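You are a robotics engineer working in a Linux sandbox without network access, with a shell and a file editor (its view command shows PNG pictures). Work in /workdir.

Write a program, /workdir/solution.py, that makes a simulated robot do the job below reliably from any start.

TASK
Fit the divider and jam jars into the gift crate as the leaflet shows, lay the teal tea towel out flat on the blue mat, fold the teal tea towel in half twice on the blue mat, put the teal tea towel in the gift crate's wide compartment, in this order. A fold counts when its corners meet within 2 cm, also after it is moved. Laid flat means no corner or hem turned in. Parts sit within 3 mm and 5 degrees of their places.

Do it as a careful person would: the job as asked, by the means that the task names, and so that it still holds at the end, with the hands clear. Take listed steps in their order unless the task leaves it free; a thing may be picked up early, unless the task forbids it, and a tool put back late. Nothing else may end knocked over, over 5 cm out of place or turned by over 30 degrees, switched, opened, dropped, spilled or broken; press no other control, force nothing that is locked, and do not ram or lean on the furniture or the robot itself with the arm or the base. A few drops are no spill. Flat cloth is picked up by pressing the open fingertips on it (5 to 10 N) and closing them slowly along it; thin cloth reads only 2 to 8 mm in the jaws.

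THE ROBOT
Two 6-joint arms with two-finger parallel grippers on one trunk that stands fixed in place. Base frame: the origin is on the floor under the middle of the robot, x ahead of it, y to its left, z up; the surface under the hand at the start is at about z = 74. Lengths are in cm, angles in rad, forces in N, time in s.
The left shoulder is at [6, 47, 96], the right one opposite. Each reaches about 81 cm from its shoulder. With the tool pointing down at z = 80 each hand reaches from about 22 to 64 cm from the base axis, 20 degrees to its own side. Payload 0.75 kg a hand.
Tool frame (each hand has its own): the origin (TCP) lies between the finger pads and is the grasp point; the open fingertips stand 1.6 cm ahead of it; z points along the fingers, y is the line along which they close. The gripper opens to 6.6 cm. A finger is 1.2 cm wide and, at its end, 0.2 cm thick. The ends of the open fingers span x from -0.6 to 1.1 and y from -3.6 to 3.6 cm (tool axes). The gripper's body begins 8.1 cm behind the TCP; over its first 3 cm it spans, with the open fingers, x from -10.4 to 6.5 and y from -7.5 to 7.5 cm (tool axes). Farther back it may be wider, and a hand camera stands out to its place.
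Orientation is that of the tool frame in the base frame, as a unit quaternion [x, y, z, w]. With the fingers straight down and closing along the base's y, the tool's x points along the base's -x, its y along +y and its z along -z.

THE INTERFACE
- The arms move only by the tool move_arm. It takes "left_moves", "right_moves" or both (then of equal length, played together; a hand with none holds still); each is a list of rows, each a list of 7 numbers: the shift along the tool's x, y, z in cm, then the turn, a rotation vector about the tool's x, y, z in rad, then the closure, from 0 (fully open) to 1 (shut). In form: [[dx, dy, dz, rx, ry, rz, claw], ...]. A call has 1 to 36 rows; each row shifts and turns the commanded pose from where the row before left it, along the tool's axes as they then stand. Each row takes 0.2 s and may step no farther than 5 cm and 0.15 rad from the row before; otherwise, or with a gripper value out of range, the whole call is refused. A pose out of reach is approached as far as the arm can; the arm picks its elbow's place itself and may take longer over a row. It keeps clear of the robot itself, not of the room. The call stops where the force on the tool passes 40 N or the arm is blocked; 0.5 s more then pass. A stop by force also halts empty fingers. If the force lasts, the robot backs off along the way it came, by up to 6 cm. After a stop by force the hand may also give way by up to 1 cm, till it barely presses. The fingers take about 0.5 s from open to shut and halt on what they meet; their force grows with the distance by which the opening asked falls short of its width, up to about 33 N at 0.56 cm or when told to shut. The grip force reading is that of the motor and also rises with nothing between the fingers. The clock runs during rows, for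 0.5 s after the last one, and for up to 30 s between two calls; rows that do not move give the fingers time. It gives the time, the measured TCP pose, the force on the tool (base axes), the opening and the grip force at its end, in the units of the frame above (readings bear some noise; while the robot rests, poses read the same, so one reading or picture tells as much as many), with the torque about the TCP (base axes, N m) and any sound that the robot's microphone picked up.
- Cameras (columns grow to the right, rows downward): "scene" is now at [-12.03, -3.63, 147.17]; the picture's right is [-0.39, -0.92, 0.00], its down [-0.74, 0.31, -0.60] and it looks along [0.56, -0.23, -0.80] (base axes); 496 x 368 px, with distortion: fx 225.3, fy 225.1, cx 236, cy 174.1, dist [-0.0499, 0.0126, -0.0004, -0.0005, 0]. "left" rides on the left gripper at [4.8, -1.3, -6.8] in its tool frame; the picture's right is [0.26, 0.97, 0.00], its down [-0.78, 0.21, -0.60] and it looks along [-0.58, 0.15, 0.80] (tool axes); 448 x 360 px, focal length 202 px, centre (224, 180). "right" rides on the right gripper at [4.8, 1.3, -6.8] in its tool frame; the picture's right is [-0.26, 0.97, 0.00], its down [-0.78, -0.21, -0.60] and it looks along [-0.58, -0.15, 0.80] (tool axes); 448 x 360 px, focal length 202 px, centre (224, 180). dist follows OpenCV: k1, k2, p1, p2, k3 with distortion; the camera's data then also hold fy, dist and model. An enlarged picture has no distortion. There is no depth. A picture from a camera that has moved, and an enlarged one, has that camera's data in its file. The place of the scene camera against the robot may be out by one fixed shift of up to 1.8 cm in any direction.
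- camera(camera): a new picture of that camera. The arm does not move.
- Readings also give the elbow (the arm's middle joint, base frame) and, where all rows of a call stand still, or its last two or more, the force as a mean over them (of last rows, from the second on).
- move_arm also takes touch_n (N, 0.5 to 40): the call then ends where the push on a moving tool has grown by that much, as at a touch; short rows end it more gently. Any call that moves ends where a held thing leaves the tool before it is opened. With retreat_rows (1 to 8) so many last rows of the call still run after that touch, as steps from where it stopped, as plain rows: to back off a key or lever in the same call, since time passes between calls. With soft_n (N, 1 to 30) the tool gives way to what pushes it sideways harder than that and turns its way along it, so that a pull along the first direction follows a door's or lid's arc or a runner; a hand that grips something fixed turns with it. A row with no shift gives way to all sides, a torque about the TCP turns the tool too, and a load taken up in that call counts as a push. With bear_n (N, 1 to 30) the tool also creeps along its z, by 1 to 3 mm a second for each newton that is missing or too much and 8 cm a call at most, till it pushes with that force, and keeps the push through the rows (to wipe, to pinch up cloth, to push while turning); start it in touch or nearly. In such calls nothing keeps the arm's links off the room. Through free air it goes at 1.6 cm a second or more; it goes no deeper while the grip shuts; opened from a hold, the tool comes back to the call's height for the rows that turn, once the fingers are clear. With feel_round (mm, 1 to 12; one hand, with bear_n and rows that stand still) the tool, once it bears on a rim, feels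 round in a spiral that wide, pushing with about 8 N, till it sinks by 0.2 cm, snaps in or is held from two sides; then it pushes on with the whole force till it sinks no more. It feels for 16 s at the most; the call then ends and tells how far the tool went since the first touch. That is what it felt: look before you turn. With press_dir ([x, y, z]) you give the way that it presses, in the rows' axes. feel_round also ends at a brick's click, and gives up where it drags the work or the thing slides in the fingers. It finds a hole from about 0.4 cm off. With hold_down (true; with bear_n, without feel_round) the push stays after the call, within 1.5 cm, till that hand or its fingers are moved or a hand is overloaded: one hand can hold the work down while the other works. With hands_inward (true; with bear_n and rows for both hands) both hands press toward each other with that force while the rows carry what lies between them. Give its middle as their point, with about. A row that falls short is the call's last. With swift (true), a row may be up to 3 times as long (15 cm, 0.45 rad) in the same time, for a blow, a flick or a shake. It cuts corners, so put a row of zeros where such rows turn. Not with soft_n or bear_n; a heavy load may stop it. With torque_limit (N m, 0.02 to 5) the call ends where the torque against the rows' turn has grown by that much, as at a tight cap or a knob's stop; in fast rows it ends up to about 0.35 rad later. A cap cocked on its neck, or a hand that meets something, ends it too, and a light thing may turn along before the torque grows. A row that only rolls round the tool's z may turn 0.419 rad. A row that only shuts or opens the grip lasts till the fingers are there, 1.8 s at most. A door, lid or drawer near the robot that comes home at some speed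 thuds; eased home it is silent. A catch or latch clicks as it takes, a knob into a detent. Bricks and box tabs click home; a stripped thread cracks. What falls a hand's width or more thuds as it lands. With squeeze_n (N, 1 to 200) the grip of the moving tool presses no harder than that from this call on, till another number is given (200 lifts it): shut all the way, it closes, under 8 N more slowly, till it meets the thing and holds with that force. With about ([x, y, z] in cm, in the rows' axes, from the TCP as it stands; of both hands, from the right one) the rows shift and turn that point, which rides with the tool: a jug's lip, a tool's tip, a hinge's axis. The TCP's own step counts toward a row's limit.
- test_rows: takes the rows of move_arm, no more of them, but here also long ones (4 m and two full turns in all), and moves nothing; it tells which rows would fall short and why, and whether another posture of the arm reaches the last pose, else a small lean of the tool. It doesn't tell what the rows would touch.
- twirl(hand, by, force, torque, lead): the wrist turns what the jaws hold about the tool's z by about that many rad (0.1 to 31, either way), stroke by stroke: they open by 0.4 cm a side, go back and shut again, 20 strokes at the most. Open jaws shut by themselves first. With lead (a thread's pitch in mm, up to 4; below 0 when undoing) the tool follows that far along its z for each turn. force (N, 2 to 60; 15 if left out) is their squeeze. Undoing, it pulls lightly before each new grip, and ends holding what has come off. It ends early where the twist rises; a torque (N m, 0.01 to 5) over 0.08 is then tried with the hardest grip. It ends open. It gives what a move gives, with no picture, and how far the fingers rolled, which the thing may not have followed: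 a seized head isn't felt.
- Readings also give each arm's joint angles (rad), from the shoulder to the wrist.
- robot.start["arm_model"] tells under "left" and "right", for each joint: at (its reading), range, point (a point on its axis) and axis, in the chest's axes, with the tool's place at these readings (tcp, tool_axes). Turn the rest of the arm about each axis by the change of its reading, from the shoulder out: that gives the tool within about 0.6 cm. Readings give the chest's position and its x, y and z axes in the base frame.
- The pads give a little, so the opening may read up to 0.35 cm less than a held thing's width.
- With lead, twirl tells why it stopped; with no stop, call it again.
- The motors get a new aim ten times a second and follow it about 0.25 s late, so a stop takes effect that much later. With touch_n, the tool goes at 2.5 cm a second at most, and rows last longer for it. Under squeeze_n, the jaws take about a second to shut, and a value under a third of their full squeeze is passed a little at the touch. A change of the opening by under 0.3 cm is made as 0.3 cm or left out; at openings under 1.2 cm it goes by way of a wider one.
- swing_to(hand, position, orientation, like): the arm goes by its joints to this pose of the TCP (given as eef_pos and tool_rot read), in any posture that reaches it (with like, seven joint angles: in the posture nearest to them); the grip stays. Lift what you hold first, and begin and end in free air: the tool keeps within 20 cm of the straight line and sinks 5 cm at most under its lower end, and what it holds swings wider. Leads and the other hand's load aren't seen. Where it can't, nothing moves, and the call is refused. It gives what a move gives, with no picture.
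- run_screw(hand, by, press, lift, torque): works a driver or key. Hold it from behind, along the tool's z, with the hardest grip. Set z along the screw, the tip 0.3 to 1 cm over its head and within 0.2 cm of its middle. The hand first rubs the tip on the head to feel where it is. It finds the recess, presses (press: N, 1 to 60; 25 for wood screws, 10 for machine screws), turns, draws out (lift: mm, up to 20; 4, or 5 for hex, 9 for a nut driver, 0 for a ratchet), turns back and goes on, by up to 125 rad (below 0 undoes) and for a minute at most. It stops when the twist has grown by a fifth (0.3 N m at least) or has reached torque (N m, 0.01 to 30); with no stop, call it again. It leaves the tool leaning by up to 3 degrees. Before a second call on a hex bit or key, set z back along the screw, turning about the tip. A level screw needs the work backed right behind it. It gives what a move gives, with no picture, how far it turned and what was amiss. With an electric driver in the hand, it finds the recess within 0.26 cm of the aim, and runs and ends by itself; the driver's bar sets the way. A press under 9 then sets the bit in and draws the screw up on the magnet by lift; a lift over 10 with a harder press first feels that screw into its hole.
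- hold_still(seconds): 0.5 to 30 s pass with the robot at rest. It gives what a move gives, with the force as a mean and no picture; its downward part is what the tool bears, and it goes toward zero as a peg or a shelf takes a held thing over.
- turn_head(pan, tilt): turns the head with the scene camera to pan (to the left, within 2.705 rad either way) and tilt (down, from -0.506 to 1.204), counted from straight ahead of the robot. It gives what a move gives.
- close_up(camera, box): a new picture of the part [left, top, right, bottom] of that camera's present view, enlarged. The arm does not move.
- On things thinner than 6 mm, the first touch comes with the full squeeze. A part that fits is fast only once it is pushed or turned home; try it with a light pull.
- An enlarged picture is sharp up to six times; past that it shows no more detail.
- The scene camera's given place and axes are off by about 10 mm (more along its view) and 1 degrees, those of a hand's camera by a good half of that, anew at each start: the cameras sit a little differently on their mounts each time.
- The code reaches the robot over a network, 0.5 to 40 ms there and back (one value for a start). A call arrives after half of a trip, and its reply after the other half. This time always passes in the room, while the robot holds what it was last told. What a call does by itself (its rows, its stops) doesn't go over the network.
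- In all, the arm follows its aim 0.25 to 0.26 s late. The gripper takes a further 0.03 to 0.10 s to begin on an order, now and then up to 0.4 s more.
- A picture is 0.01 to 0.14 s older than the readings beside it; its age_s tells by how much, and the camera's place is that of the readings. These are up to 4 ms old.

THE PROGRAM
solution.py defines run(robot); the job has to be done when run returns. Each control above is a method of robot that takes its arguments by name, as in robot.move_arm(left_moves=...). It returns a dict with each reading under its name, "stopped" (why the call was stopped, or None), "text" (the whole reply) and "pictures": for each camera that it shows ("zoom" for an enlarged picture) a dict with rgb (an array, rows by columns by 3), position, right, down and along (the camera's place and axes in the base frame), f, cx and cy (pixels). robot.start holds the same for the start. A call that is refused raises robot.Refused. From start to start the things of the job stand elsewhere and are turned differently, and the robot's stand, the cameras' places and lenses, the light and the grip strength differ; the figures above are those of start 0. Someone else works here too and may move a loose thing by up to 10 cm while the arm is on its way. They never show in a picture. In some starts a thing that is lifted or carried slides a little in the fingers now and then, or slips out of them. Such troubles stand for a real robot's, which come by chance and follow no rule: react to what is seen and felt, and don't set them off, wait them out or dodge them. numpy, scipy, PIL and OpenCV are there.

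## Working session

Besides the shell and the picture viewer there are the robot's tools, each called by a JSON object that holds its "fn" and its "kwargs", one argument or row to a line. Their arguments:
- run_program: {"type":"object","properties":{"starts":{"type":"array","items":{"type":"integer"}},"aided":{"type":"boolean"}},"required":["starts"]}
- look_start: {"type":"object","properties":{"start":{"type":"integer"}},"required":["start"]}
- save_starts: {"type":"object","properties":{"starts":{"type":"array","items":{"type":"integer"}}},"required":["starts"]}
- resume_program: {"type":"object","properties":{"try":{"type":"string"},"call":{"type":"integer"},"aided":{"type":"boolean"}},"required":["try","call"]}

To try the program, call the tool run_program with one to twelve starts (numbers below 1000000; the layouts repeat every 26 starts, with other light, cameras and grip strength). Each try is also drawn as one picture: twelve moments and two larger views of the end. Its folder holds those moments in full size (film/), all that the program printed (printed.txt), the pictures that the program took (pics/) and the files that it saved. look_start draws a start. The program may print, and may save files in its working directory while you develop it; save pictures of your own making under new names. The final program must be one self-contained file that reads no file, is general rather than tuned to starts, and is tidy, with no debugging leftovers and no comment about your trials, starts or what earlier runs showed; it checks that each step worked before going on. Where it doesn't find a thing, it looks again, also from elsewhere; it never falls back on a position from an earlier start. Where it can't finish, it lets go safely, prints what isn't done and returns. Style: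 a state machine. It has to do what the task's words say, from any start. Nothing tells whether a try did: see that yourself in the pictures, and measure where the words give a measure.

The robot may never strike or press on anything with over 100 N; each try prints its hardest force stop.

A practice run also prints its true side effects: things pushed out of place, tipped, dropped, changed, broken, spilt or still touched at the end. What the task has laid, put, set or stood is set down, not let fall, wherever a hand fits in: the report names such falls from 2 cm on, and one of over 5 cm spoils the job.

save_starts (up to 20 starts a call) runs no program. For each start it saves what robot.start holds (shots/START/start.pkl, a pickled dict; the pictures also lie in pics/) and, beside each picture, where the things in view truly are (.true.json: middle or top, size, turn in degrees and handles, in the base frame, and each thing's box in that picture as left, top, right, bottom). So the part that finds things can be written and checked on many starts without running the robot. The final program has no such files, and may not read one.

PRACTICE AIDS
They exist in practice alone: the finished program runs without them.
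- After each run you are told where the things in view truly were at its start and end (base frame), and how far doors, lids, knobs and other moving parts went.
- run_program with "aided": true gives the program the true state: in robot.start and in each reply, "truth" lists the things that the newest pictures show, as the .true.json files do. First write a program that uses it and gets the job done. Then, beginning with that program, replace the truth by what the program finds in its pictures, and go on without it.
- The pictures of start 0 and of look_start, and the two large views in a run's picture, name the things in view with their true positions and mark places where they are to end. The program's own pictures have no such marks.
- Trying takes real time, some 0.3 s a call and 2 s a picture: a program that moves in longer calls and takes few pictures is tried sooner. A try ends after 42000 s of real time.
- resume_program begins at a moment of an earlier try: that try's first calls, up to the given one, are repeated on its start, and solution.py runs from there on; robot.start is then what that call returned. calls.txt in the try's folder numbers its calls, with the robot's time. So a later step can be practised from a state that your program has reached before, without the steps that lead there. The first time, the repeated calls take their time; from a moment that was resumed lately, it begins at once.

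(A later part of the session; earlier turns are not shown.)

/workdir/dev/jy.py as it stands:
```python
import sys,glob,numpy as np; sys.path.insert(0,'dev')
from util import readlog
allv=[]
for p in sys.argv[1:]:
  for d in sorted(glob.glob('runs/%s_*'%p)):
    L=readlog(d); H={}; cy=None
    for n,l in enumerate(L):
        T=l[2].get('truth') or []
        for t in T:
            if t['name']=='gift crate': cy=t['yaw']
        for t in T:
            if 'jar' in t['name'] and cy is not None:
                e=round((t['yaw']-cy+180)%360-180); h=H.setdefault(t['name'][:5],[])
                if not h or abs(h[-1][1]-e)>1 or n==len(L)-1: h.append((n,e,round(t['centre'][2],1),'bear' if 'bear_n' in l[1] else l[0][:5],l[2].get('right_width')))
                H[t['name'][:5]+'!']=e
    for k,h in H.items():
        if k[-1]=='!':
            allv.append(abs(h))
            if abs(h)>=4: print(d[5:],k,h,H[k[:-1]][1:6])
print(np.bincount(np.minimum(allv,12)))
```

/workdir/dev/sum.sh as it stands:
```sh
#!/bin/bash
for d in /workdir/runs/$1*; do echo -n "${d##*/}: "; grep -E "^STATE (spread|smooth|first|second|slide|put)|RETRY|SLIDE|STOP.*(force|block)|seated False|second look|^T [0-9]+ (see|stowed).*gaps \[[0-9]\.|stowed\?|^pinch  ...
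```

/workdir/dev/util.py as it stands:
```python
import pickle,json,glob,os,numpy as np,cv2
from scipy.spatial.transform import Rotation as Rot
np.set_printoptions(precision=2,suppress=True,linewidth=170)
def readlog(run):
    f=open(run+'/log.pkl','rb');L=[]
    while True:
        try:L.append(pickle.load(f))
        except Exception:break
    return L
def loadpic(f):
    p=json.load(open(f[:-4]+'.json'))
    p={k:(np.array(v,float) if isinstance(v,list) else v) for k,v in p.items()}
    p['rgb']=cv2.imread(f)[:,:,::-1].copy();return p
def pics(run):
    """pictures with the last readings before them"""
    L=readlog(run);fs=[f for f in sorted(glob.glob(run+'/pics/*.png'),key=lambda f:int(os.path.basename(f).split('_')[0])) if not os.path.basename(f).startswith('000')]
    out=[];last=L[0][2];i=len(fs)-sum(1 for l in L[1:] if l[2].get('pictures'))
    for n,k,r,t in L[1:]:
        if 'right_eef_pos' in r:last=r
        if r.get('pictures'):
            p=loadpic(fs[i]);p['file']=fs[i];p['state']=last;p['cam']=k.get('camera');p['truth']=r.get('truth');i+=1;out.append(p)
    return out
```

{"fn": "run_program", "kwargs": {
  "starts": [64,65,66,67,68,69,70,71,72,73,74,75],
  "aided": true
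}}

```text
start 64: the program ran to its end; ended at 561 s after 367 calls; force stops 0; side effects: none; picture: runs/253_start64/film.png
truly, at the start (base frame, cm): crate divider middle [45.8, -45.3, 77.0], turned -103.0 degrees; strawberry jam jar middle [47.7, -57.8, 78.0], turned -103.0 degrees; quince jam jar middle [53.3, -52.4, 78.0], turned -103.0 degrees; gooseberry jam jar middle [38.9, -55.8, 78.0], turned -103.0 degrees; rhubarb jam jar middle [36.1, -48.5, 78.0], turned -103.0 degrees; blackberry jam jar middle [44.7, -50.4, 78.0], turned -103.0 degrees; teal tea towel middle [48.3, 22.9, 75.5], its own corners [[52.8, 5.2, 74.1], [67.4, 14.2, 74.1], [29.7, 28.8, 74.1], [34.4, 16.7, 74.1]], 37% lying open; blue mat top [45.0, -7.0, 74.0], turned -90.0 degrees; gift crate's wide compartment top [44.5, -51.2, 74.6], turned -103.0 degrees; gift crate middle [45.3, -47.7, 76.1], turned -103.0 degrees
truly, at the end (base frame, cm): crate divider middle [46.6, -39.9, 77.0], turned -102.0 degrees; strawberry jam jar middle [37.2, -34.3, 78.0], turned -102.0 degrees; quince jam jar middle [42.4, -35.4, 78.0], turned -102.0 degrees; gooseberry jam jar middle [47.5, -36.6, 78.0], turned -102.0 degrees; rhubarb jam jar middle [52.7, -37.7, 78.0], turned -102.0 degrees; blackberry jam jar middle [57.9, -38.6, 78.0], turned -102.0 degrees; teal tea towel middle [44.7, -50.8, 75.0], its own corners [[55.0, -60.3, 75.0], [55.0, -60.5, 74.7], [53.3, -60.0, 74.8], [53.2, -60.0, 74.7]], 26% lying open; blue mat top [45.0, -7.0, 74.0], turned -90.0 degrees; gift crate's wide compartment top [44.4, -50.8, 74.6], turned -102.0 degrees; gift crate middle [45.1, -47.4, 76.1], turned -102.0 degrees
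put_away: the towel is not in the fingers
Done.

start 65: the program ran to its end; ended at 653 s after 429 calls; force stops 0; side effects: none; picture: runs/253_start65/film.png
truly, at the start (base frame, cm): crate divider middle [54.7, -46.2, 77.0], turned -107.0 degrees; strawberry jam jar middle [55.6, -58.8, 78.0], turned -107.0 degrees; quince jam jar middle [61.6, -53.9, 78.0], turned -107.0 degrees; gooseberry jam jar middle [47.0, -56.2, 78.0], turned -107.0 degrees; rhubarb jam jar middle [44.8, -48.7, 78.0], turned -107.0 degrees; blackberry jam jar middle [53.2, -51.3, 78.0], turned -107.0 degrees; teal tea towel middle [46.6, 18.7, 75.5], its own corners [[54.0, 2.1, 74.1], [66.9, 13.4, 74.1], [27.3, 21.6, 74.1], [33.4, 10.0, 74.1]], 37% lying open; blue mat top [45.0, -7.0, 74.0], turned -90.0 degrees; gift crate's wide compartment top [53.0, -52.0, 74.6], turned -107.0 degrees; gift crate middle [54.0, -48.6, 76.1], turned -107.0 degrees
truly, at the end (base frame, cm): crate divider middle [56.6, -41.3, 77.0], turned -107.0 degrees; strawberry jam jar middle [47.3, -34.7, 78.0], turned -107.0 degrees; quince jam jar middle [52.6, -36.3, 78.0], turned -107.0 degrees; gooseberry jam jar middle [57.4, -38.0, 78.0], turned -113.0 degrees; rhubarb jam jar middle [62.5, -39.4, 78.0], turned -105.0 degrees; blackberry jam jar middle [67.6, -41.1, 78.0], turned -107.0 degrees; teal tea towel middle [54.0, -52.6, 75.0], its own corners [[62.9, -62.9, 75.5], [62.8, -63.1, 75.3], [61.8, -62.8, 74.9], [61.8, -62.9, 74.7]], 26% lying open; blue mat top [45.0, -7.0, 74.0], turned -90.0 degrees; gift crate's wide compartment top [53.2, -51.9, 74.6], turned -107.0 degrees; gift crate middle [54.2, -48.5, 76.1], turned -107.0 degrees
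place_jars: a part slipped out of the fingers
Done.

start 66: the program ran to its end; ended at 513 s after 353 calls; force stops 0; side effects: none; picture: runs/253_start66/film.png
truly, at the start (base frame, cm): crate divider middle [44.6, -43.8, 77.0], turned -80.0 degrees; strawberry jam jar middle [51.0, -54.7, 78.0], turned -80.0 degrees; quince jam jar middle [54.1, -47.6, 78.0], turned -80.0 degrees; gooseberry jam jar middle [42.1, -56.2, 78.0], turned -80.0 degrees; rhubarb jam jar middle [36.8, -50.5, 78.0], turned -80.0 degrees; blackberry jam jar middle [45.5, -49.1, 78.0], turned -80.0 degrees; teal tea towel middle [41.7, 20.7, 75.5], its own corners [[52.9, 6.2, 74.1], [62.7, 20.2, 74.1], [22.3, 18.9, 74.1], [30.9, 9.3, 74.1]], 37% lying open; blue mat top [45.0, -7.0, 74.0], turned -90.0 degrees; gift crate's wide compartment top [45.6, -49.8, 74.6], turned -80.0 degrees; gift crate middle [45.0, -46.3, 76.1], turned -80.0 degrees
truly, at the end (base frame, cm): crate divider middle [43.6, -38.5, 77.0], turned -80.0 degrees; strawberry jam jar middle [32.6, -36.6, 78.0], turned -80.0 degrees; quince jam jar middle [37.8, -35.8, 78.0], turned -80.0 degrees; gooseberry jam jar middle [43.0, -35.0, 78.0], turned -80.0 degrees; rhubarb jam jar middle [48.3, -33.9, 78.0], turned -80.0 degrees; blackberry jam jar middle [53.6, -33.1, 78.0], turned -81.0 degrees; teal tea towel middle [45.1, -49.3, 74.9], its own corners [[33.3, -43.8, 75.2], [33.1, -43.7, 75.0], [32.9, -44.0, 74.8], [33.0, -43.6, 74.7]], 26% lying open; blue mat top [45.0, -7.0, 74.0], turned -90.0 degrees; gift crate's wide compartment top [45.5, -49.4, 74.6], turned -80.0 degrees; gift crate middle [44.9, -45.9, 76.1], turned -80.0 degrees
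Done.

start 67: the program ran to its end; ended at 523 s after 356 calls; force stops 0; side effects: none; picture: runs/253_start67/film.png
truly, at the start (base frame, cm): crate divider middle [51.0, -53.6, 77.0], turned 111.0 degrees; strawberry jam jar middle [42.5, -44.3, 78.0], turned 111.0 degrees; quince jam jar middle [40.9, -51.9, 78.0], turned 111.0 degrees; gooseberry jam jar middle [50.9, -41.0, 78.0], turned 111.0 degrees; rhubarb jam jar middle [57.3, -45.5, 78.0], turned 111.0 degrees; blackberry jam jar middle [49.1, -48.7, 78.0], turned 111.0 degrees; teal tea towel middle [47.2, 18.5, 75.5], its own corners [[54.6, 1.9, 74.1], [67.5, 13.2, 74.1], [27.9, 21.2, 74.1], [34.3, 10.1, 74.1]], 37% lying open; blue mat top [45.0, -7.0, 74.0], turned -90.0 degrees; gift crate's wide compartment top [48.8, -48.0, 74.6], turned 111.0 degrees; gift crate middle [50.1, -51.3, 76.1], turned 111.0 degrees
truly, at the end (base frame, cm): crate divider middle [53.2, -58.7, 77.0], turned 112.0 degrees; strawberry jam jar middle [64.4, -58.1, 78.0], turned 111.0 degrees; quince jam jar middle [59.3, -60.1, 78.0], turned 112.0 degrees; gooseberry jam jar middle [54.4, -61.8, 78.0], turned 112.0 degrees; rhubarb jam jar middle [49.6, -63.9, 78.0], turned 112.0 degrees; blackberry jam jar middle [44.5, -65.8, 78.0], turned 112.0 degrees; teal tea towel middle [48.9, -48.3, 75.0], its own corners [[35.7, -46.2, 75.1], [35.5, -45.8, 74.9], [36.3, -45.2, 74.8], [36.4, -45.0, 74.7]], 26% lying open; blue mat top [45.0, -7.0, 74.0], turned -90.0 degrees; gift crate's wide compartment top [49.0, -48.3, 74.6], turned 112.0 degrees; gift crate middle [50.3, -51.6, 76.1], turned 112.0 degrees
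Done.

start 68: the program ran to its end; ended at 527 s after 357 calls; force stops 0; side effects: none; picture: runs/253_start68/film.png
truly, at the start (base frame, cm): crate divider middle [47.0, -41.7, 77.0], turned -99.0 degrees; strawberry jam jar middle [49.7, -54.1, 78.0], turned -99.0 degrees; quince jam jar middle [54.9, -48.3, 78.0], turned -99.0 degrees; gooseberry jam jar middle [40.8, -52.7, 78.0], turned -99.0 degrees; rhubarb jam jar middle [37.5, -45.7, 78.0], turned -99.0 degrees; blackberry jam jar middle [46.2, -47.0, 78.0], turned -99.0 degrees; teal tea towel middle [42.2, 23.7, 75.5], its own corners [[54.1, 9.9, 74.1], [63.2, 24.4, 74.1], [23.0, 20.7, 74.1], [32.5, 12.0, 74.1]], 37% lying open; blue mat top [40.0, -2.0, 74.0], turned -90.0 degrees; gift crate's wide compartment top [46.1, -47.7, 74.6], turned -99.0 degrees; gift crate middle [46.6, -44.2, 76.1], turned -99.0 degrees
truly, at the end (base frame, cm): crate divider middle [47.6, -36.7, 77.0], turned -98.0 degrees; strawberry jam jar middle [37.8, -31.5, 78.0], turned -98.0 degrees; quince jam jar middle [43.1, -32.3, 78.0], turned -98.0 degrees; gooseberry jam jar middle [48.4, -33.0, 78.0], turned -98.0 degrees; rhubarb jam jar middle [53.4, -33.9, 78.0], turned -98.0 degrees; blackberry jam jar middle [58.6, -34.7, 78.0], turned -98.0 degrees; teal tea towel middle [46.0, -47.8, 75.0], its own corners [[55.9, -56.1, 75.1], [56.3, -56.2, 74.9], [55.8, -56.5, 74.8], [55.7, -56.8, 74.7]], 26% lying open; blue mat top [40.0, -2.0, 74.0], turned -90.0 degrees; gift crate's wide compartment top [46.1, -47.6, 74.6], turned -98.0 degrees; gift crate middle [46.6, -44.1, 76.1], turned -98.0 degrees
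Done.

start 69: the program ran to its end; ended at 1206 s after 842 calls; force stops 0; side effects: none; picture: runs/253_start69/film.png
truly, at the start (base frame, cm): crate divider middle [43.0, -48.0, 77.0], turned -90.0 degrees; strawberry jam jar middle [47.5, -59.8, 78.0], turned -90.0 degrees; quince jam jar middle [51.8, -53.3, 78.0], turned -90.0 degrees; gooseberry jam jar middle [38.5, -59.8, 78.0], turned -90.0 degrees; rhubarb jam jar middle [34.2, -53.3, 78.0], turned -90.0 degrees; blackberry jam jar middle [43.0, -53.3, 78.0], turned -90.0 degrees; teal tea towel middle [42.7, 16.1, 75.4], its own corners [[50.3, -0.6, 74.1], [63.0, 10.9, 74.1], [23.4, 18.5, 74.1], [29.5, 7.2, 74.1]], 37% lying open; blue mat top [45.0, -7.0, 74.0], turned -90.0 degrees; gift crate's wide compartment top [43.0, -54.1, 74.6], turned -90.0 degrees; gift crate middle [43.0, -50.5, 76.1], turned -90.0 degrees
truly, at the end (base frame, cm): crate divider middle [42.7, -42.7, 77.0], turned -90.0 degrees; strawberry jam jar middle [32.3, -39.2, 78.0], turned -88.0 degrees; quince jam jar middle [37.5, -39.1, 78.0], turned -90.0 degrees; gooseberry jam jar middle [42.8, -39.1, 78.0], turned -90.0 degrees; rhubarb jam jar middle [48.0, -39.1, 78.0], turned -90.0 degrees; blackberry jam jar middle [53.5, -39.0, 78.0], turned -89.0 degrees; teal tea towel middle [43.6, -5.1, 74.1], its own corners [[58.6, 18.9, 74.1], [27.2, 14.8, 74.1], [28.7, -29.3, 74.1], [62.2, -26.4, 74.1]], 100% lying open; blue mat top [45.0, -7.0, 74.0], turned -90.0 degrees; gift crate's wide compartment top [42.9, -53.8, 74.6], turned -90.0 degrees; gift crate middle [42.9, -50.2, 76.1], turned -90.0 degrees
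Not done: lay the towel out flat, fold the towel, fold the towel again, put the towel in the crate

start 70: the program ran to its end; ended at 511 s after 344 calls; force stops 0; side effects: none; picture: runs/253_start70/film.png
truly, at the start (base frame, cm): crate divider middle [49.2, -42.7, 77.0], turned -95.0 degrees; strawberry jam jar middle [52.7, -54.8, 78.0], turned -95.0 degrees; quince jam jar middle [57.5, -48.7, 78.0], turned -95.0 degrees; gooseberry jam jar middle [43.7, -54.1, 78.0], turned -95.0 degrees; rhubarb jam jar middle [40.0, -47.3, 78.0], turned -95.0 degrees; blackberry jam jar middle [48.8, -48.0, 78.0], turned -95.0 degrees; teal tea towel middle [46.9, 21.2, 75.5], its own corners [[58.9, 7.4, 74.1], [67.8, 22.0, 74.1], [27.6, 18.2, 74.1], [37.3, 9.4, 74.1]], 37% lying open; blue mat top [45.0, -7.0, 74.0], turned -90.0 degrees; gift crate's wide compartment top [48.7, -48.8, 74.6], turned -95.0 degrees
truly, at the end (base frame, cm): crate divider middle [49.7, -37.3, 77.0], turned -95.0 degrees; strawberry jam jar middle [39.5, -33.0, 78.0], turned -90.0 degrees; quince jam jar middle [44.9, -33.2, 78.0], turned -94.0 degrees; gooseberry jam jar middle [50.0, -33.8, 78.0], turned -91.0 degrees; rhubarb jam jar middle [55.4, -34.2, 78.0], turned -95.0 degrees; blackberry jam jar middle [60.7, -34.7, 78.0], turned -95.0 degrees; teal tea towel middle [48.9, -48.9, 75.2], its own corners [[60.1, -56.5, 75.3], [60.7, -56.5, 74.8], [59.1, -56.2, 74.8], [59.2, -56.1, 74.7]], 25% lying open; blue mat top [45.0, -7.0, 74.0], turned -90.0 degrees; gift crate's wide compartment top [48.8, -48.4, 74.6], turned -95.0 degrees; gift crate middle [49.1, -44.9, 76.1], turned -95.0 degrees
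Done.

start 71: the program ran to its end; ended at 552 s after 364 calls; force stops 0; side effects: none; picture: runs/253_start71/film.png
truly, at the start (base frame, cm): crate divider middle [48.2, -49.8, 77.0], turned 139.0 degrees; strawberry jam jar middle [36.3, -45.6, 78.0], turned 139.0 degrees; quince jam jar middle [38.4, -53.1, 78.0], turned 139.0 degrees; gooseberry jam jar middle [42.2, -38.7, 78.0], turned 139.0 degrees; rhubarb jam jar middle [49.9, -39.7, 78.0], turned 139.0 degrees; blackberry jam jar middle [44.2, -46.4, 78.0], turned 139.0 degrees; teal tea towel middle [44.9, 22.9, 75.5], its own corners [[51.4, 5.9, 74.1], [64.9, 16.4, 74.1], [25.8, 26.8, 74.1], [31.7, 15.2, 74.1]], 37% lying open; blue mat top [45.0, -7.0, 74.0], turned -90.0 degrees; gift crate's wide compartment top [43.6, -45.9, 74.6], turned 139.0 degrees; gift crate middle [46.3, -48.2, 76.1], turned 139.0 degrees
truly, at the end (base frame, cm): crate divider middle [52.4, -53.4, 77.0], turned 139.0 degrees; strawberry jam jar middle [61.9, -47.6, 78.0], turned 140.0 degrees; quince jam jar middle [58.4, -51.8, 78.0], turned 139.0 degrees; gooseberry jam jar middle [54.9, -55.8, 78.0], turned 139.0 degrees; rhubarb jam jar middle [51.5, -59.6, 78.0], turned 139.0 degrees; blackberry jam jar middle [48.0, -63.9, 78.0], turned 139.0 degrees; teal tea towel middle [43.0, -46.8, 75.4], its own corners [[30.7, -50.2, 75.1], [30.6, -50.0, 74.9], [30.4, -50.8, 74.8], [30.5, -50.4, 74.7]], 23% lying open; blue mat top [45.0, -7.0, 74.0], turned -90.0 degrees; gift crate's wide compartment top [43.8, -46.1, 74.6], turned 139.0 degrees; gift crate middle [46.5, -48.5, 76.1], turned 139.0 degrees
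put_away: the towel is not in the fingers
Done.

start 72: the program ran to its end; ended at 537 s after 353 calls; force stops 0; side effects: none; picture: runs/253_start72/film.png
truly, at the start (base frame, cm): crate divider middle [46.2, -43.5, 77.0], turned -104.0 degrees; strawberry jam jar middle [47.7, -56.0, 78.0], turned -104.0 degrees; quince jam jar middle [53.4, -50.8, 78.0], turned -104.0 degrees; gooseberry jam jar middle [39.0, -53.8, 78.0], turned -104.0 degrees; rhubarb jam jar middle [36.4, -46.5, 78.0], turned -104.0 degrees; blackberry jam jar middle [44.9, -48.6, 78.0], turned -104.0 degrees; teal tea towel middle [41.5, 23.2, 75.5], its own corners [[53.9, 9.8, 74.1], [62.4, 24.6, 74.1], [22.3, 19.5, 74.1], [32.1, 11.0, 74.1]], 37% lying open; blue mat top [40.0, -7.0, 74.0], turned -90.0 degrees; gift crate's wide compartment top [44.7, -49.4, 74.6], turned -104.0 degrees; gift crate middle [45.6, -45.9, 76.1], turned -104.0 degrees
truly, at the end (base frame, cm): crate divider middle [47.4, -38.4, 77.0], turned -104.0 degrees; strawberry jam jar middle [38.1, -32.3, 78.0], turned -104.0 degrees; quince jam jar middle [43.3, -33.6, 78.0], turned -104.0 degrees; gooseberry jam jar middle [48.4, -35.0, 78.0], turned -102.0 degrees; rhubarb jam jar middle [53.6, -36.3, 78.0], turned -100.0 degrees; blackberry jam jar middle [58.5, -37.6, 78.0], turned -105.0 degrees; teal tea towel middle [44.6, -49.2, 75.0], its own corners [[53.6, -58.9, 75.2], [53.8, -59.0, 75.0], [53.7, -58.7, 74.9], [53.4, -58.7, 74.7]], 26% lying open; blue mat top [40.0, -7.0, 74.0], turned -90.0 degrees; gift crate's wide compartment top [44.8, -49.2, 74.6], turned -104.0 degrees; gift crate middle [45.6, -45.7, 76.1], turned -104.0 degrees
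Done.

start 73: the program ran to its end; ended at 505 s after 337 calls; force stops 0; side effects: none; picture: runs/253_start73/film.png
truly, at the start (base frame, cm): crate divider middle [43.0, -38.0, 77.0], turned -90.0 degrees; strawberry jam jar middle [47.5, -49.8, 78.0], turned -90.0 degrees; quince jam jar middle [51.8, -43.3, 78.0], turned -90.0 degrees; gooseberry jam jar middle [38.5, -49.8, 78.0], turned -90.0 degrees; rhubarb jam jar middle [34.2, -43.3, 78.0], turned -90.0 degrees; blackberry jam jar middle [43.0, -43.3, 78.0], turned -90.0 degrees; teal tea towel middle [45.4, 29.4, 75.5], its own corners [[58.3, 16.5, 74.1], [66.2, 31.7, 74.1], [26.4, 24.9, 74.1], [36.3, 16.7, 74.1]], 37% lying open; blue mat top [45.0, 3.0, 74.0], turned -90.0 degrees; gift crate's wide compartment top [43.0, -44.1, 74.6], turned -90.0 degrees; gift crate middle [43.0, -40.5, 76.1], turned -90.0 degrees
truly, at the end (base frame, cm): crate divider middle [42.7, -32.7, 77.0], turned -90.0 degrees; strawberry jam jar middle [32.3, -29.1, 78.0], turned -90.0 degrees; quince jam jar middle [37.6, -29.0, 78.0], turned -89.0 degrees; gooseberry jam jar middle [42.8, -29.0, 78.0], turned -89.0 degrees; rhubarb jam jar middle [48.1, -29.1, 78.0], turned -90.0 degrees; blackberry jam jar middle [53.5, -29.1, 78.0], turned -89.0 degrees; teal tea towel middle [43.1, -43.9, 75.1], its own corners [[53.9, -51.7, 75.2], [54.0, -52.1, 75.0], [53.8, -51.5, 74.8], [53.6, -51.6, 74.7]], 25% lying open; blue mat top [45.0, 3.0, 74.0], turned -90.0 degrees; gift crate's wide compartment top [42.9, -43.8, 74.6], turned -90.0 degrees; gift crate middle [42.9, -40.2, 76.1], turned -90.0 degrees
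Done.

start 74: the program ran to its end; ended at 547 s after 356 calls; force stops 0; side effects: none; picture: runs/253_start74/film.png
truly, at the start (base frame, cm): crate divider middle [41.5, -48.3, 77.0], turned 91.0 degrees; strawberry jam jar middle [36.9, -36.6, 78.0], turned 91.0 degrees; quince jam jar middle [32.7, -43.1, 78.0], turned 91.0 degrees; gooseberry jam jar middle [45.9, -36.4, 78.0], turned 91.0 degrees; rhubarb jam jar middle [50.3, -42.9, 78.0], turned 91.0 degrees; blackberry jam jar middle [41.5, -43.0, 78.0], turned 91.0 degrees; teal tea towel middle [42.3, 21.4, 75.4], its own corners [[56.6, 10.0, 74.1], [62.8, 26.0, 74.1], [23.8, 15.1, 74.1], [35.0, 8.0, 74.1]], 37% lying open; blue mat top [45.0, -7.0, 74.0], turned -90.0 degrees; gift crate's wide compartment top [41.5, -42.2, 74.6], turned 91.0 degrees; gift crate middle [41.5, -45.8, 76.1], turned 91.0 degrees
truly, at the end (base frame, cm): crate divider middle [41.5, -53.7, 77.0], turned 91.0 degrees; strawberry jam jar middle [52.3, -57.1, 78.0], turned 91.0 degrees; quince jam jar middle [46.9, -57.1, 78.0], turned 95.0 degrees; gooseberry jam jar middle [41.7, -57.3, 78.0], turned 91.0 degrees; rhubarb jam jar middle [36.3, -57.4, 78.0], turned 92.0 degrees; blackberry jam jar middle [31.1, -57.5, 78.0], turned 90.0 degrees; teal tea towel middle [42.0, -42.4, 75.1], its own corners [[53.9, -49.1, 74.9], [54.1, -49.2, 74.7], [52.6, -49.3, 74.8], [52.3, -49.6, 74.7]], 26% lying open; blue mat top [45.0, -7.0, 74.0], turned -90.0 degrees; gift crate's wide compartment top [41.4, -42.6, 74.6], turned 91.0 degrees; gift crate middle [41.5, -46.2, 76.1], turned 91.0 degrees
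put_away: the towel is not in the fingers
Done.

start 75: the program ran to its end; ended at 511 s after 337 calls; force stops 0; side effects: none; picture: runs/253_start75/film.png
truly, at the start (base frame, cm): crate divider middle [44.0, -45.0, 77.0], turned -161.0 degrees; strawberry jam jar middle [34.3, -53.1, 78.0], turned -161.0 degrees; quince jam jar middle [41.8, -55.0, 78.0], turned -161.0 degrees; gooseberry jam jar middle [31.3, -44.6, 78.0], turned -161.0 degrees; rhubarb jam jar middle [36.1, -38.4, 78.0], turned -161.0 degrees; blackberry jam jar middle [39.0, -46.7, 78.0], turned -161.0 degrees; teal tea towel middle [42.6, 23.1, 75.5], its own corners [[54.6, 9.4, 74.1], [63.5, 24.1, 74.1], [23.3, 19.9, 74.1], [32.6, 11.1, 74.1]], 37% lying open; blue mat top [45.0, -7.0, 74.0], turned -90.0 degrees; gift crate's wide compartment top [38.2, -47.0, 74.6], turned -161.0 degrees; gift crate middle [41.6, -45.8, 76.1], turned -161.0 degrees
truly, at the end (base frame, cm): crate divider middle [49.1, -43.3, 77.0], turned -161.0 degrees; strawberry jam jar middle [48.9, -32.3, 78.0], turned -161.0 degrees; quince jam jar middle [50.7, -37.3, 78.0], turned -161.0 degrees; gooseberry jam jar middle [52.4, -42.2, 78.0], turned -161.0 degrees; rhubarb jam jar middle [54.2, -47.2, 78.0], turned -161.0 degrees; blackberry jam jar middle [55.9, -52.3, 78.0], turned -162.0 degrees; teal tea towel middle [38.6, -47.6, 75.1], its own corners [[35.0, -60.1, 75.2], [35.3, -60.8, 75.0], [34.6, -59.8, 74.8], [34.4, -59.8, 74.7]], 25% lying open; blue mat top [45.0, -7.0, 74.0], turned -90.0 degrees; gift crate's wide compartment top [38.5, -47.0, 74.6], turned -161.0 degrees; gift crate middle [41.9, -45.9, 76.1], turned -161.0 degrees
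Done.
```

```bash
cd /workdir && bash dev/sum.sh 253 | cut -c1-700; python3 dev/jy.py 253
```

```text
253_start64: spread 191;spread 202;first_fold 234;[0.2,0.3];second_fold 254;w0.27;[0.7,0.3,1.1,1.6,1.2,1.4];slide_back 284;[0.6,0.4,1.0,1.6,1.3,1.3];put_away 294;w0.27;RETRY put_away the towel is not in the fingers;[0.4,0.3,1.2,1.6,1.3,1.4];put_away 321;w0.37;stowed? 142 0.0 0.015;END [0.4,0.1,1.8,1.8,1.7,1.9]; jarF=0
253_start65: RETRY place_jars a part slipped out of the fingers;crate second look ['red','yellow','purple','pink'];spread 280;spread 291;first_fold 323;[0.4,0.2];second_fold 343;w0.26;[0.3,0.2,1.1,1.0,1.0,1.0];slide_back 373;[0.3,0.2,1.1,0.9,0.9,1.0];put_away 383;w0.42;stowed? 146 0.0 0.004;END [0.3,0.2,1.4,1.1,1.3,1.2]; jarF=3
253_start66: spread 204;spread 215;first_fold 247;[0.3,0.2];second_fold 267;w0.26;[0.3,0.2,0.8,0.3,0.7,0.5];slide_back 297;[0.3,0.2,0.8,0.4,0.7,0.5];put_away 307;w0.39;stowed? 148 0.0 0.010;END [0.3,0.4,0.6,0.4,0.6,0.3]; jarF=2
253_start67: spread 207;spread 218;first_fold 250;[0.3,0.3];second_fold 270;w0.33;[0.2,0.2,0.9,0.9,1.0,0.8];slide_back 300;[0.2,0.2,0.9,0.9,0.9,0.9];put_away 310;w0.42;stowed? 163 0.0 0.031;END [0.5,0.2,1.4,1.0,1.2,1.2]; jarF=3
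253_start68: spread 207;spread 218;first_fold 250;[0.3,0.3];second_fold 271;w0.24;[0.4,0.3,0.6,0.8,0.7,0.6];slide_back 301;[0.4,0.3,0.6,0.8,0.7,0.6];put_away 311;w0.42;stowed? 164 0.0 0.030;END [0.5,0.3,0.8,0.6,0.5,0.9]; jarF=2
253_start69: spread 206;spread 217;smooth 259;smooth 282;spread 295;smooth 337;smooth 360;spread 373;smooth 415;smooth 438;spread 451;smooth 493;smooth 516;spread 529;smooth 571;smooth 594;spread 607;smooth 649;smooth 672;spread 685;smooth 727;smooth 750;spread 763;smooth 805;smooth 828; jarF=2
253_start70: spread 201;spread 212;first_fold 244;[0.3,0.4];second_fold 265;w0.23;[1.3,0.4,1.4,1.6,1.5,1.2];put_away 295;w0.38;stowed? 171 0.0 0.077;stowed? 183 0.0 0.012;END [0.8,0.2,1.2,1.6,1.2,1.6]; jarF=2
253_start71: spread 187;spread 198;first_fold 230;[0.2,0.3];second_fold 251;w0.25;[0.3,0.3,0.9,0.5,0.7,0.7];slide_back 281;[0.3,0.4,1.0,0.4,0.7,0.7];put_away 291;w0.36;RETRY put_away the towel is not in the fingers;[0.3,0.2,0.8,0.4,0.6,0.5];put_away 318;w0.36;stowed? 152 0.0 0.021;END [0.3,0.4,0.5,0.8,0.7,0.5]; jarF=0
253_start72: spread 206;spread 217;first_fold 249;[0.2,0.2];second_fold 269;w0.24;[0.5,0.2,0.6,0.5,0.4,0.5];slide_back 297;[0.4,0.3,0.6,0.5,0.4,0.5];put_away 307;w0.4;stowed? 167 0.0 0.011;END [0.3,0.4,0.6,0.3,0.4,0.6]; jarF=2
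253_start73: spread 190;spread 201;first_fold 233;[0.5,0.3];second_fold 253;w0.23;[0.5,0.2,0.5,0.7,0.4,0.7];slide_back 281;[0.6,0.2,0.5,0.7,0.3,0.7];put_away 291;w0.42;stowed? 180 0.0 0.039;END [0.5,0.2,0.6,0.7,0.5,0.7]; jarF=0
253_start74: spread 190;spread 201;first_fold 233;[0.2,0.4];second_fold 253;w0.22;[0.7,0.3,0.6,1.3,0.7,1.1];put_away 283;w0.37;RETRY put_away the towel is not in the fingers;[0.6,0.2,1.0,1.5,1.0,1.4];put_away 310;w0.37;stowed? 168 0.0 0.028;END [0.3,0.4,1.7,1.5,1.3,1.8]; jarF=0
253_start75: spread 188;spread 199;first_fold 231;[0.2,0.4];second_fold 251;w0.31;[0.6,0.3,0.5,1.0,0.5,1.0];slide_back 281;[0.5,0.4,0.5,1.0,0.5,0.8];put_away 291;w0.4;stowed? 171 0.0 0.042;END [0.8,0.2,0.8,1.2,0.6,1.4]; jarF=0
253_start65 goose! -6 [(175, -3, 78.6, 'move_', 0.0), (204, 2, 78.9, 'move_', 4.28), (208, -4, 78.2, 'swing', 5.47), (209, -6, 78.0, 'move_', 5.47), (429, -6, 78.0, 'move_', 6.57)]
253_start70 straw! 5 [(156, 3, 85.6, 'move_', 4.25), (157, 6, 85.7, 'move_', 4.22), (344, 5, 78.0, 'move_', 6.55)]
253_start70 goose! 4 [(177, 4, 85.7, 'move_', 4.25), (344, 4, 78.0, 'move_', 6.55)]
253_start72 rhuba! 4 [(121, 4, 86.0, 'move_', 4.24), (353, 4, 78.0, 'move_', 6.6)]
253_start74 quinc! 4 [(90, 4, 85.7, 'move_', 4.27), (356, 4, 78.0, 'move_', 6.56)]
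[40 12  3  0  3  1  1]
```

```bash
cd /workdir; ls runs | tail -15; cat runs/253_start69/printed.txt | cut -c1-300 | head -40; grep -n "edges" runs/253_start69/dbg.txt | cut -c1-300 | head -20
```

```text
250_start55
251_start62
252_start62
253_start64
253_start65
253_start66
253_start67
253_start68
253_start69
253_start70
253_start71
253_start72
253_start73
253_start74
253_start75
Not done: lay the towel out flat, fold the towel, fold the towel again, put the towel in the crate
86:  edges [6.4 9.8] [42.3 36.7] 7.5
97:  edges [ 6.6 16.4] [42.4 35.5] 9.0
117:  edges [32.7 30. ] [45.3 44.7] 2.6
126:  edges [32.9 27.9] [45.3 42.1] 6.0
139:  edges [33.1 29.8] [45.  45.6] 2.6
148:  edges [32.9 27.4] [45.  42.5] 6.9
161:  edges [33.1 29.6] [44.9 45.6] 2.6
181:  edges [33.5 30.1] [44.8 45.6] 2.7
190:  edges [33.5 27.9] [44.6 43. ] 6.4
203:  edges [33.4 29.7] [45.2 45.7] 2.6
212:  edges [33.4 27.5] [45.2 41.7] 7.0
225:  edges [33.3 30.9] [45.2 45. ] 1.8
245:  edges [33.5 31.4] [45.1 45.1] 2.0
254:  edges [33.5 31.2] [45.1 40.8] 5.4
267:  edges [33.2 31.2] [45.1 45.2] 1.8
276:  edges [33.3 29.6] [45.1 43.3] 4.4
289:  edges [33.4 31.2] [45.1 45.2] 1.7
309:  edges [33.5 31.3] [44.9 45.5] 1.9
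318:  edges [33.5 29.9] [45.1 43.5] 4.2
331:  edges [33.2 31.2] [45.3 45.1] 1.5
```

```bash
cd /workdir; cat src/60_towel_vision.py
```

```text
# ---------------------------------------------------------------- the towel as seen from above

TOWEL = np.array([45.0, 33.0])
CLOTH_Z = TABLE_Z + 0.1
CHECK, STRIPE = 5.85, 2.0
FIRST_STRIPE = {True: 5.6, False: 4.05}
QUADRANTS = np.array([[1, 1], [-1, 1], [-1, -1], [1, -1]])


def is_teal(rgb):
    r, g, b = np.moveaxis(rgb, -1, 0)
    return (g - r > 0.3 * g) & (np.abs(g - b) < 0.45 * (g - r)) & (g > 40)


def teal_at(view, points):
    pixels = view.project(points)
    return is_teal(view.sample(cv2.GaussianBlur(view.rgb, (0, 0), 0.7), pixels)) & view.sees(pixels)


def rumpled_share(teal, pitch):
    """The share of the cloth on this raster in which the checks do not keep to straight rows and columns."""
    shares = []
    for angle in range(-12, 13):
        checks = ndimage.rotate(opened(teal, 1), angle, order=0)
        cloth = closed(checks, 1.6 / pitch)
        regular = np.outer(*(checks.sum(axis=k) > 0.4 * cloth.sum(axis=k) for k in (1, 0)))
        shares.append(opened((regular != checks) & cloth, 1).sum() / max(cloth.sum(), 1))
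    return min(shares)


class Corner:
    """A point of the outline that looks like a corner of the towel. `sides` lead away from it, backward and forward
    along the outline; `hems` tells for each whether it is white, as two of the towel's four edges are."""

    def __init__(self, index, p, sides, score, hems):
        self.index, self.p, self.sides, self.score, self.hems = index, p, sides, score, hems
        self.inward = unit(sides.sum(axis=0))


class Cloth:
    """The towel's mask and outline (anticlockwise, a point every STEP cm) on a raster of the table top."""
    PITCH, STEP = 0.15, 0.25

    def __init__(self, points, top, mask):
        self.points, self.mask, self.teal = points, mask, is_teal(top)
        self.top = top  # DBG
        self.tealness = (top[..., 1] - top[..., 0]) / (top[..., 1] + 1)
        self.outline = self.trace()

    def trace(self):
        contour = max(cv2.findContours(self.mask.astype(np.uint8), cv2.RETR_EXTERNAL, cv2.CHAIN_APPROX_NONE)[0], key=len)
        line = ndimage.gaussian_filter1d(self.points[contour[:, 0, 1], contour[:, 0, 0]], 1.0, axis=0, mode="wrap")
        if cv2.contourArea(line.astype(np.float32), oriented=True) < 0:
            line = line[::-1]
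        run = np.cumsum(np.linalg.norm(line - np.roll(line, 1, axis=0), axis=1))
        return np.array([np.interp(np.arange(0, run[-1], self.STEP), run, v, period=run[-1]) for v in line.T]).T

    def sample(self, image, xy):
        cells = np.moveaxis((np.asarray(xy) - self.points[0, 0]) / self.PITCH, -1, 0)
        return ndimage.map_coordinates(image.astype(np.float32), cells, order=1)

    def surroundings(self):
        """The middle and half size of a box around the cloth."""
        low, high = self.outline.min(axis=0), self.outline.max(axis=0)
        return (low + high) / 2, (high - low) / 2 + 6

    def reach_along(self, starts, way):
        """How far the cloth's edge lies beyond these points."""
        steps = np.arange(-6, 10, 0.1)
        inside = self.sample(self.mask, starts[:, None] + steps[:, None] * way) > 0.5
        return float(np.median(np.where(inside, steps, steps[0]).max(axis=1)))

    def near_side(self, y):
        """The x at which the checks end toward the robot, within half a check of this y."""
        checks = self.points[self.teal & self.mask]
        return np.percentile(checks[np.abs(checks[:, 1] - y) < CHECK / 2, 0], 3) - 0.55

    def corners(self):
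        """The outline's sharp points, those whose checks run as at a corner of the towel first."""
        back, ahead = (unit(np.roll(self.outline, k * int(2.5 / self.STEP), axis=0) - self.outline) for k in (1, -1))
        bend = wrap(np.arctan2(*ahead.T[::-1]) - np.arctan2(*-back.T[::-1]))
        peaks = np.flatnonzero((bend > 0.7) & (bend == ndimage.maximum_filter1d(bend, int(4 / self.STEP), mode="wrap")))
        return sorted((self.corner_at(k) for k in peaks), key=lambda corner: -corner.score)

    def corner_near(self, xy):
        corner = min(self.corners(), key=lambda corner: dist(corner.p, xy), default=None)
        if corner is None or dist(corner.p, xy) > 5:
            raise Retry("a corner of the towel is not where it was")
        return corner

    def corner_at(self, index):
        p, n = self.outline[index], len(self.outline)
        sides = np.array([unit(self.outline[(index + k * int(3.5 / self.STEP)) % n]
                               - self.outline[(index + k * int(0.75 / self.STEP)) % n]) for k in (-1, 1)])
        grid = plan_points((3.4, 3.4), (3.2, 3.2), 0.2)
        best = (-1.0, None)
        for turns in itertools.product((-0.2, 0, 0.2), repeat=2):
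            axes = np.array([along(heading(side) + a) for side, a in zip(sides, turns)])
            patch = self.sample(np.clip(self.tealness, 0.15, 0.5), p + grid @ axes).ravel()
            for hems, *scales in itertools.product(itertools.product((True, False), repeat=2), *[(0.85, 1.0)] * 2):
                stripes = [np.abs(wrap((grid[..., k] / scales[k] - FIRST_STRIPE[hems[k]]) * 2 * np.pi / CHECK))
                           < np.pi * STRIPE / CHECK for k in (0, 1)]
                white = (stripes[0] | stripes[1]).ravel()
                score = -unit(patch - patch.mean()) @ unit(white - white.mean())
                best = max(best, (score - 0.15 * np.abs(turns).sum() - 0.3 * (2 - sum(scales)), hems))
        skew = np.clip(abs(np.arccos(sides[0] @ sides[1]) - 1.75) - 0.1, 0, 0.3)
        return Corner(index, p, sides, best[0] - 1.5 * skew, best[1])

    def rectangle(self, size=None):
        """The level pose (x along the longer side) and size of the rectangle that fits the outline best."""
        middle, sides, angle = cv2.minAreaRect(self.outline.astype(np.float32))
        yaw = np.radians(angle) + np.pi / 2 * (sides[1] > sides[0])

        def misfit(x):
            local = level_pose(x[:2], x[2]).inv()(at(self.outline, TABLE_Z))[:, :2]
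            return np.max(np.abs(local) - (x[3:] if size is None else size) / 2, axis=1)

        x = least_squares(misfit, np.r_[middle, yaw, max(sides), min(sides)], loss="cauchy", f_scale=0.3).x
        return level_pose(x[:2], x[2]), x[3:]

    def quad(self, way):
        """The outermost points [near, far] at the start and at the end of the cloth, which runs along `way`."""
        return np.array([[self.outline[np.argmax(self.outline @ (end * way + side * across(way)))]
                          for side in (-1, 1)] for end in (-1, 1)])

    def flaw(self, pose, size):
        """How far at the most the outline and this rectangle stray from each other."""
        local = pose.inv()(at(self.outline, TABLE_Z))[:, :2]
        corners = np.linalg.norm(local[:, None] - QUADRANTS * size / 2, axis=-1).min(axis=0)
        return max(np.abs(np.max(np.abs(local) - size / 2, axis=1)).max(), corners.max() - 0.3)

    def edges(self):
        """The lengths of its two ends and of its two sides, and how far it is from being a rectangle."""
        pose, size = self.rectangle()
        quad = self.quad(along(pose.yaw))
        return [dist(*end) for end in quad], [dist(*side) for side in quad.swapaxes(0, 1)], self.flaw(pose, size)

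    def dog_ears(self):
        """The corners that are turned in, and so cut off: each crease's middle, the way inward from it and its length."""
        ears = []
        for inward in unit(QUADRANTS @ self.rectangle()[0].R[:2, :2].T):
            depth = self.outline @ inward
            tip, crease = (self.outline[depth < depth.min() + d] for d in (0.6, 1.0))
            if np.ptp(tip @ across(inward)) > 3:
                ears.append((crease.mean(axis=0), inward, np.ptp(crease @ across(inward)) - 0.8))
        return ears

    def is_flat(self, short, uneven):
        """Whether it lies open with no edge much shorter than the towel's."""
        ends, sides, flaw = self.edges()
        return min(ends) > TOWEL[1] - short and min(sides) > TOWEL[0] - short - 1 and flaw < uneven

    def is_folded(self, times):
        """Corners that miss each other make the folded towel longer or wider by half of their gap."""
        ends, sides, flaw = self.edges()
        return abs(max(ends) - TOWEL[1] / 2) < 1.2 and abs(max(sides) - TOWEL[0] / times) < 1.4 and flaw < 1.6


def find_cloth(view, mat, centre, half):
    """The towel within centre ± half: its teal checks, with the white between and around them."""
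    pitch = Cloth.PITCH
    points = plan_points(centre, half, pitch)
    pixels = view.project(at(points, CLOTH_Z))
    seen, top = view.sees(pixels), view.sample(cv2.GaussianBlur(view.rgb, (0, 0), 0.7), pixels)
    teal = opened(is_teal(top) & seen, 2)
    if not teal.any():
        return None
    beyond = np.max(np.abs(view.onto(pixels) - mat) - MAT_HALF, axis=-1)
    on_mat, on_table = (beyond < -0.3) & seen, (beyond > 0.3) & seen
    near = ndimage.distance_transform_edt(~teal) * pitch < np.where(on_mat, 2.8, 1.7)
    near &= ~has_colour(top, *WOOD[:2], 0.35)
    bare = (on_table & ~near & is_pale(top)).astype(np.float32)
    table, weight = (cv2.blur(image, (80, 80)) for image in (top[..., 1] * bare, bare))
    mask = closed(teal | near & (top[..., 1] * weight > 1.14 * table), 1.5 / pitch)
    if np.any(on_mat & ~near):
        blueness = (top[..., 2] - top[..., 1]) / (top[..., 2] + top[..., 1] + 1)
        limit = (np.median(blueness[on_mat & ~near]) + np.median(blueness[mask])) / 2
        mask = np.where(on_mat, near & (blueness < limit), mask & (blueness < limit))
    mask = closed(mask, 2) | closed(mask, 2.5 / pitch) & on_table
    labels, count = ndimage.label(opened(ndimage.binary_fill_holes(mask), 2))
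    mask = labels == np.argmax(np.bincount(labels[teal], minlength=count + 2)[1:]) + 1
    return Cloth(points, top, mask) if mask.sum() * pitch ** 2 > 10 else None
```

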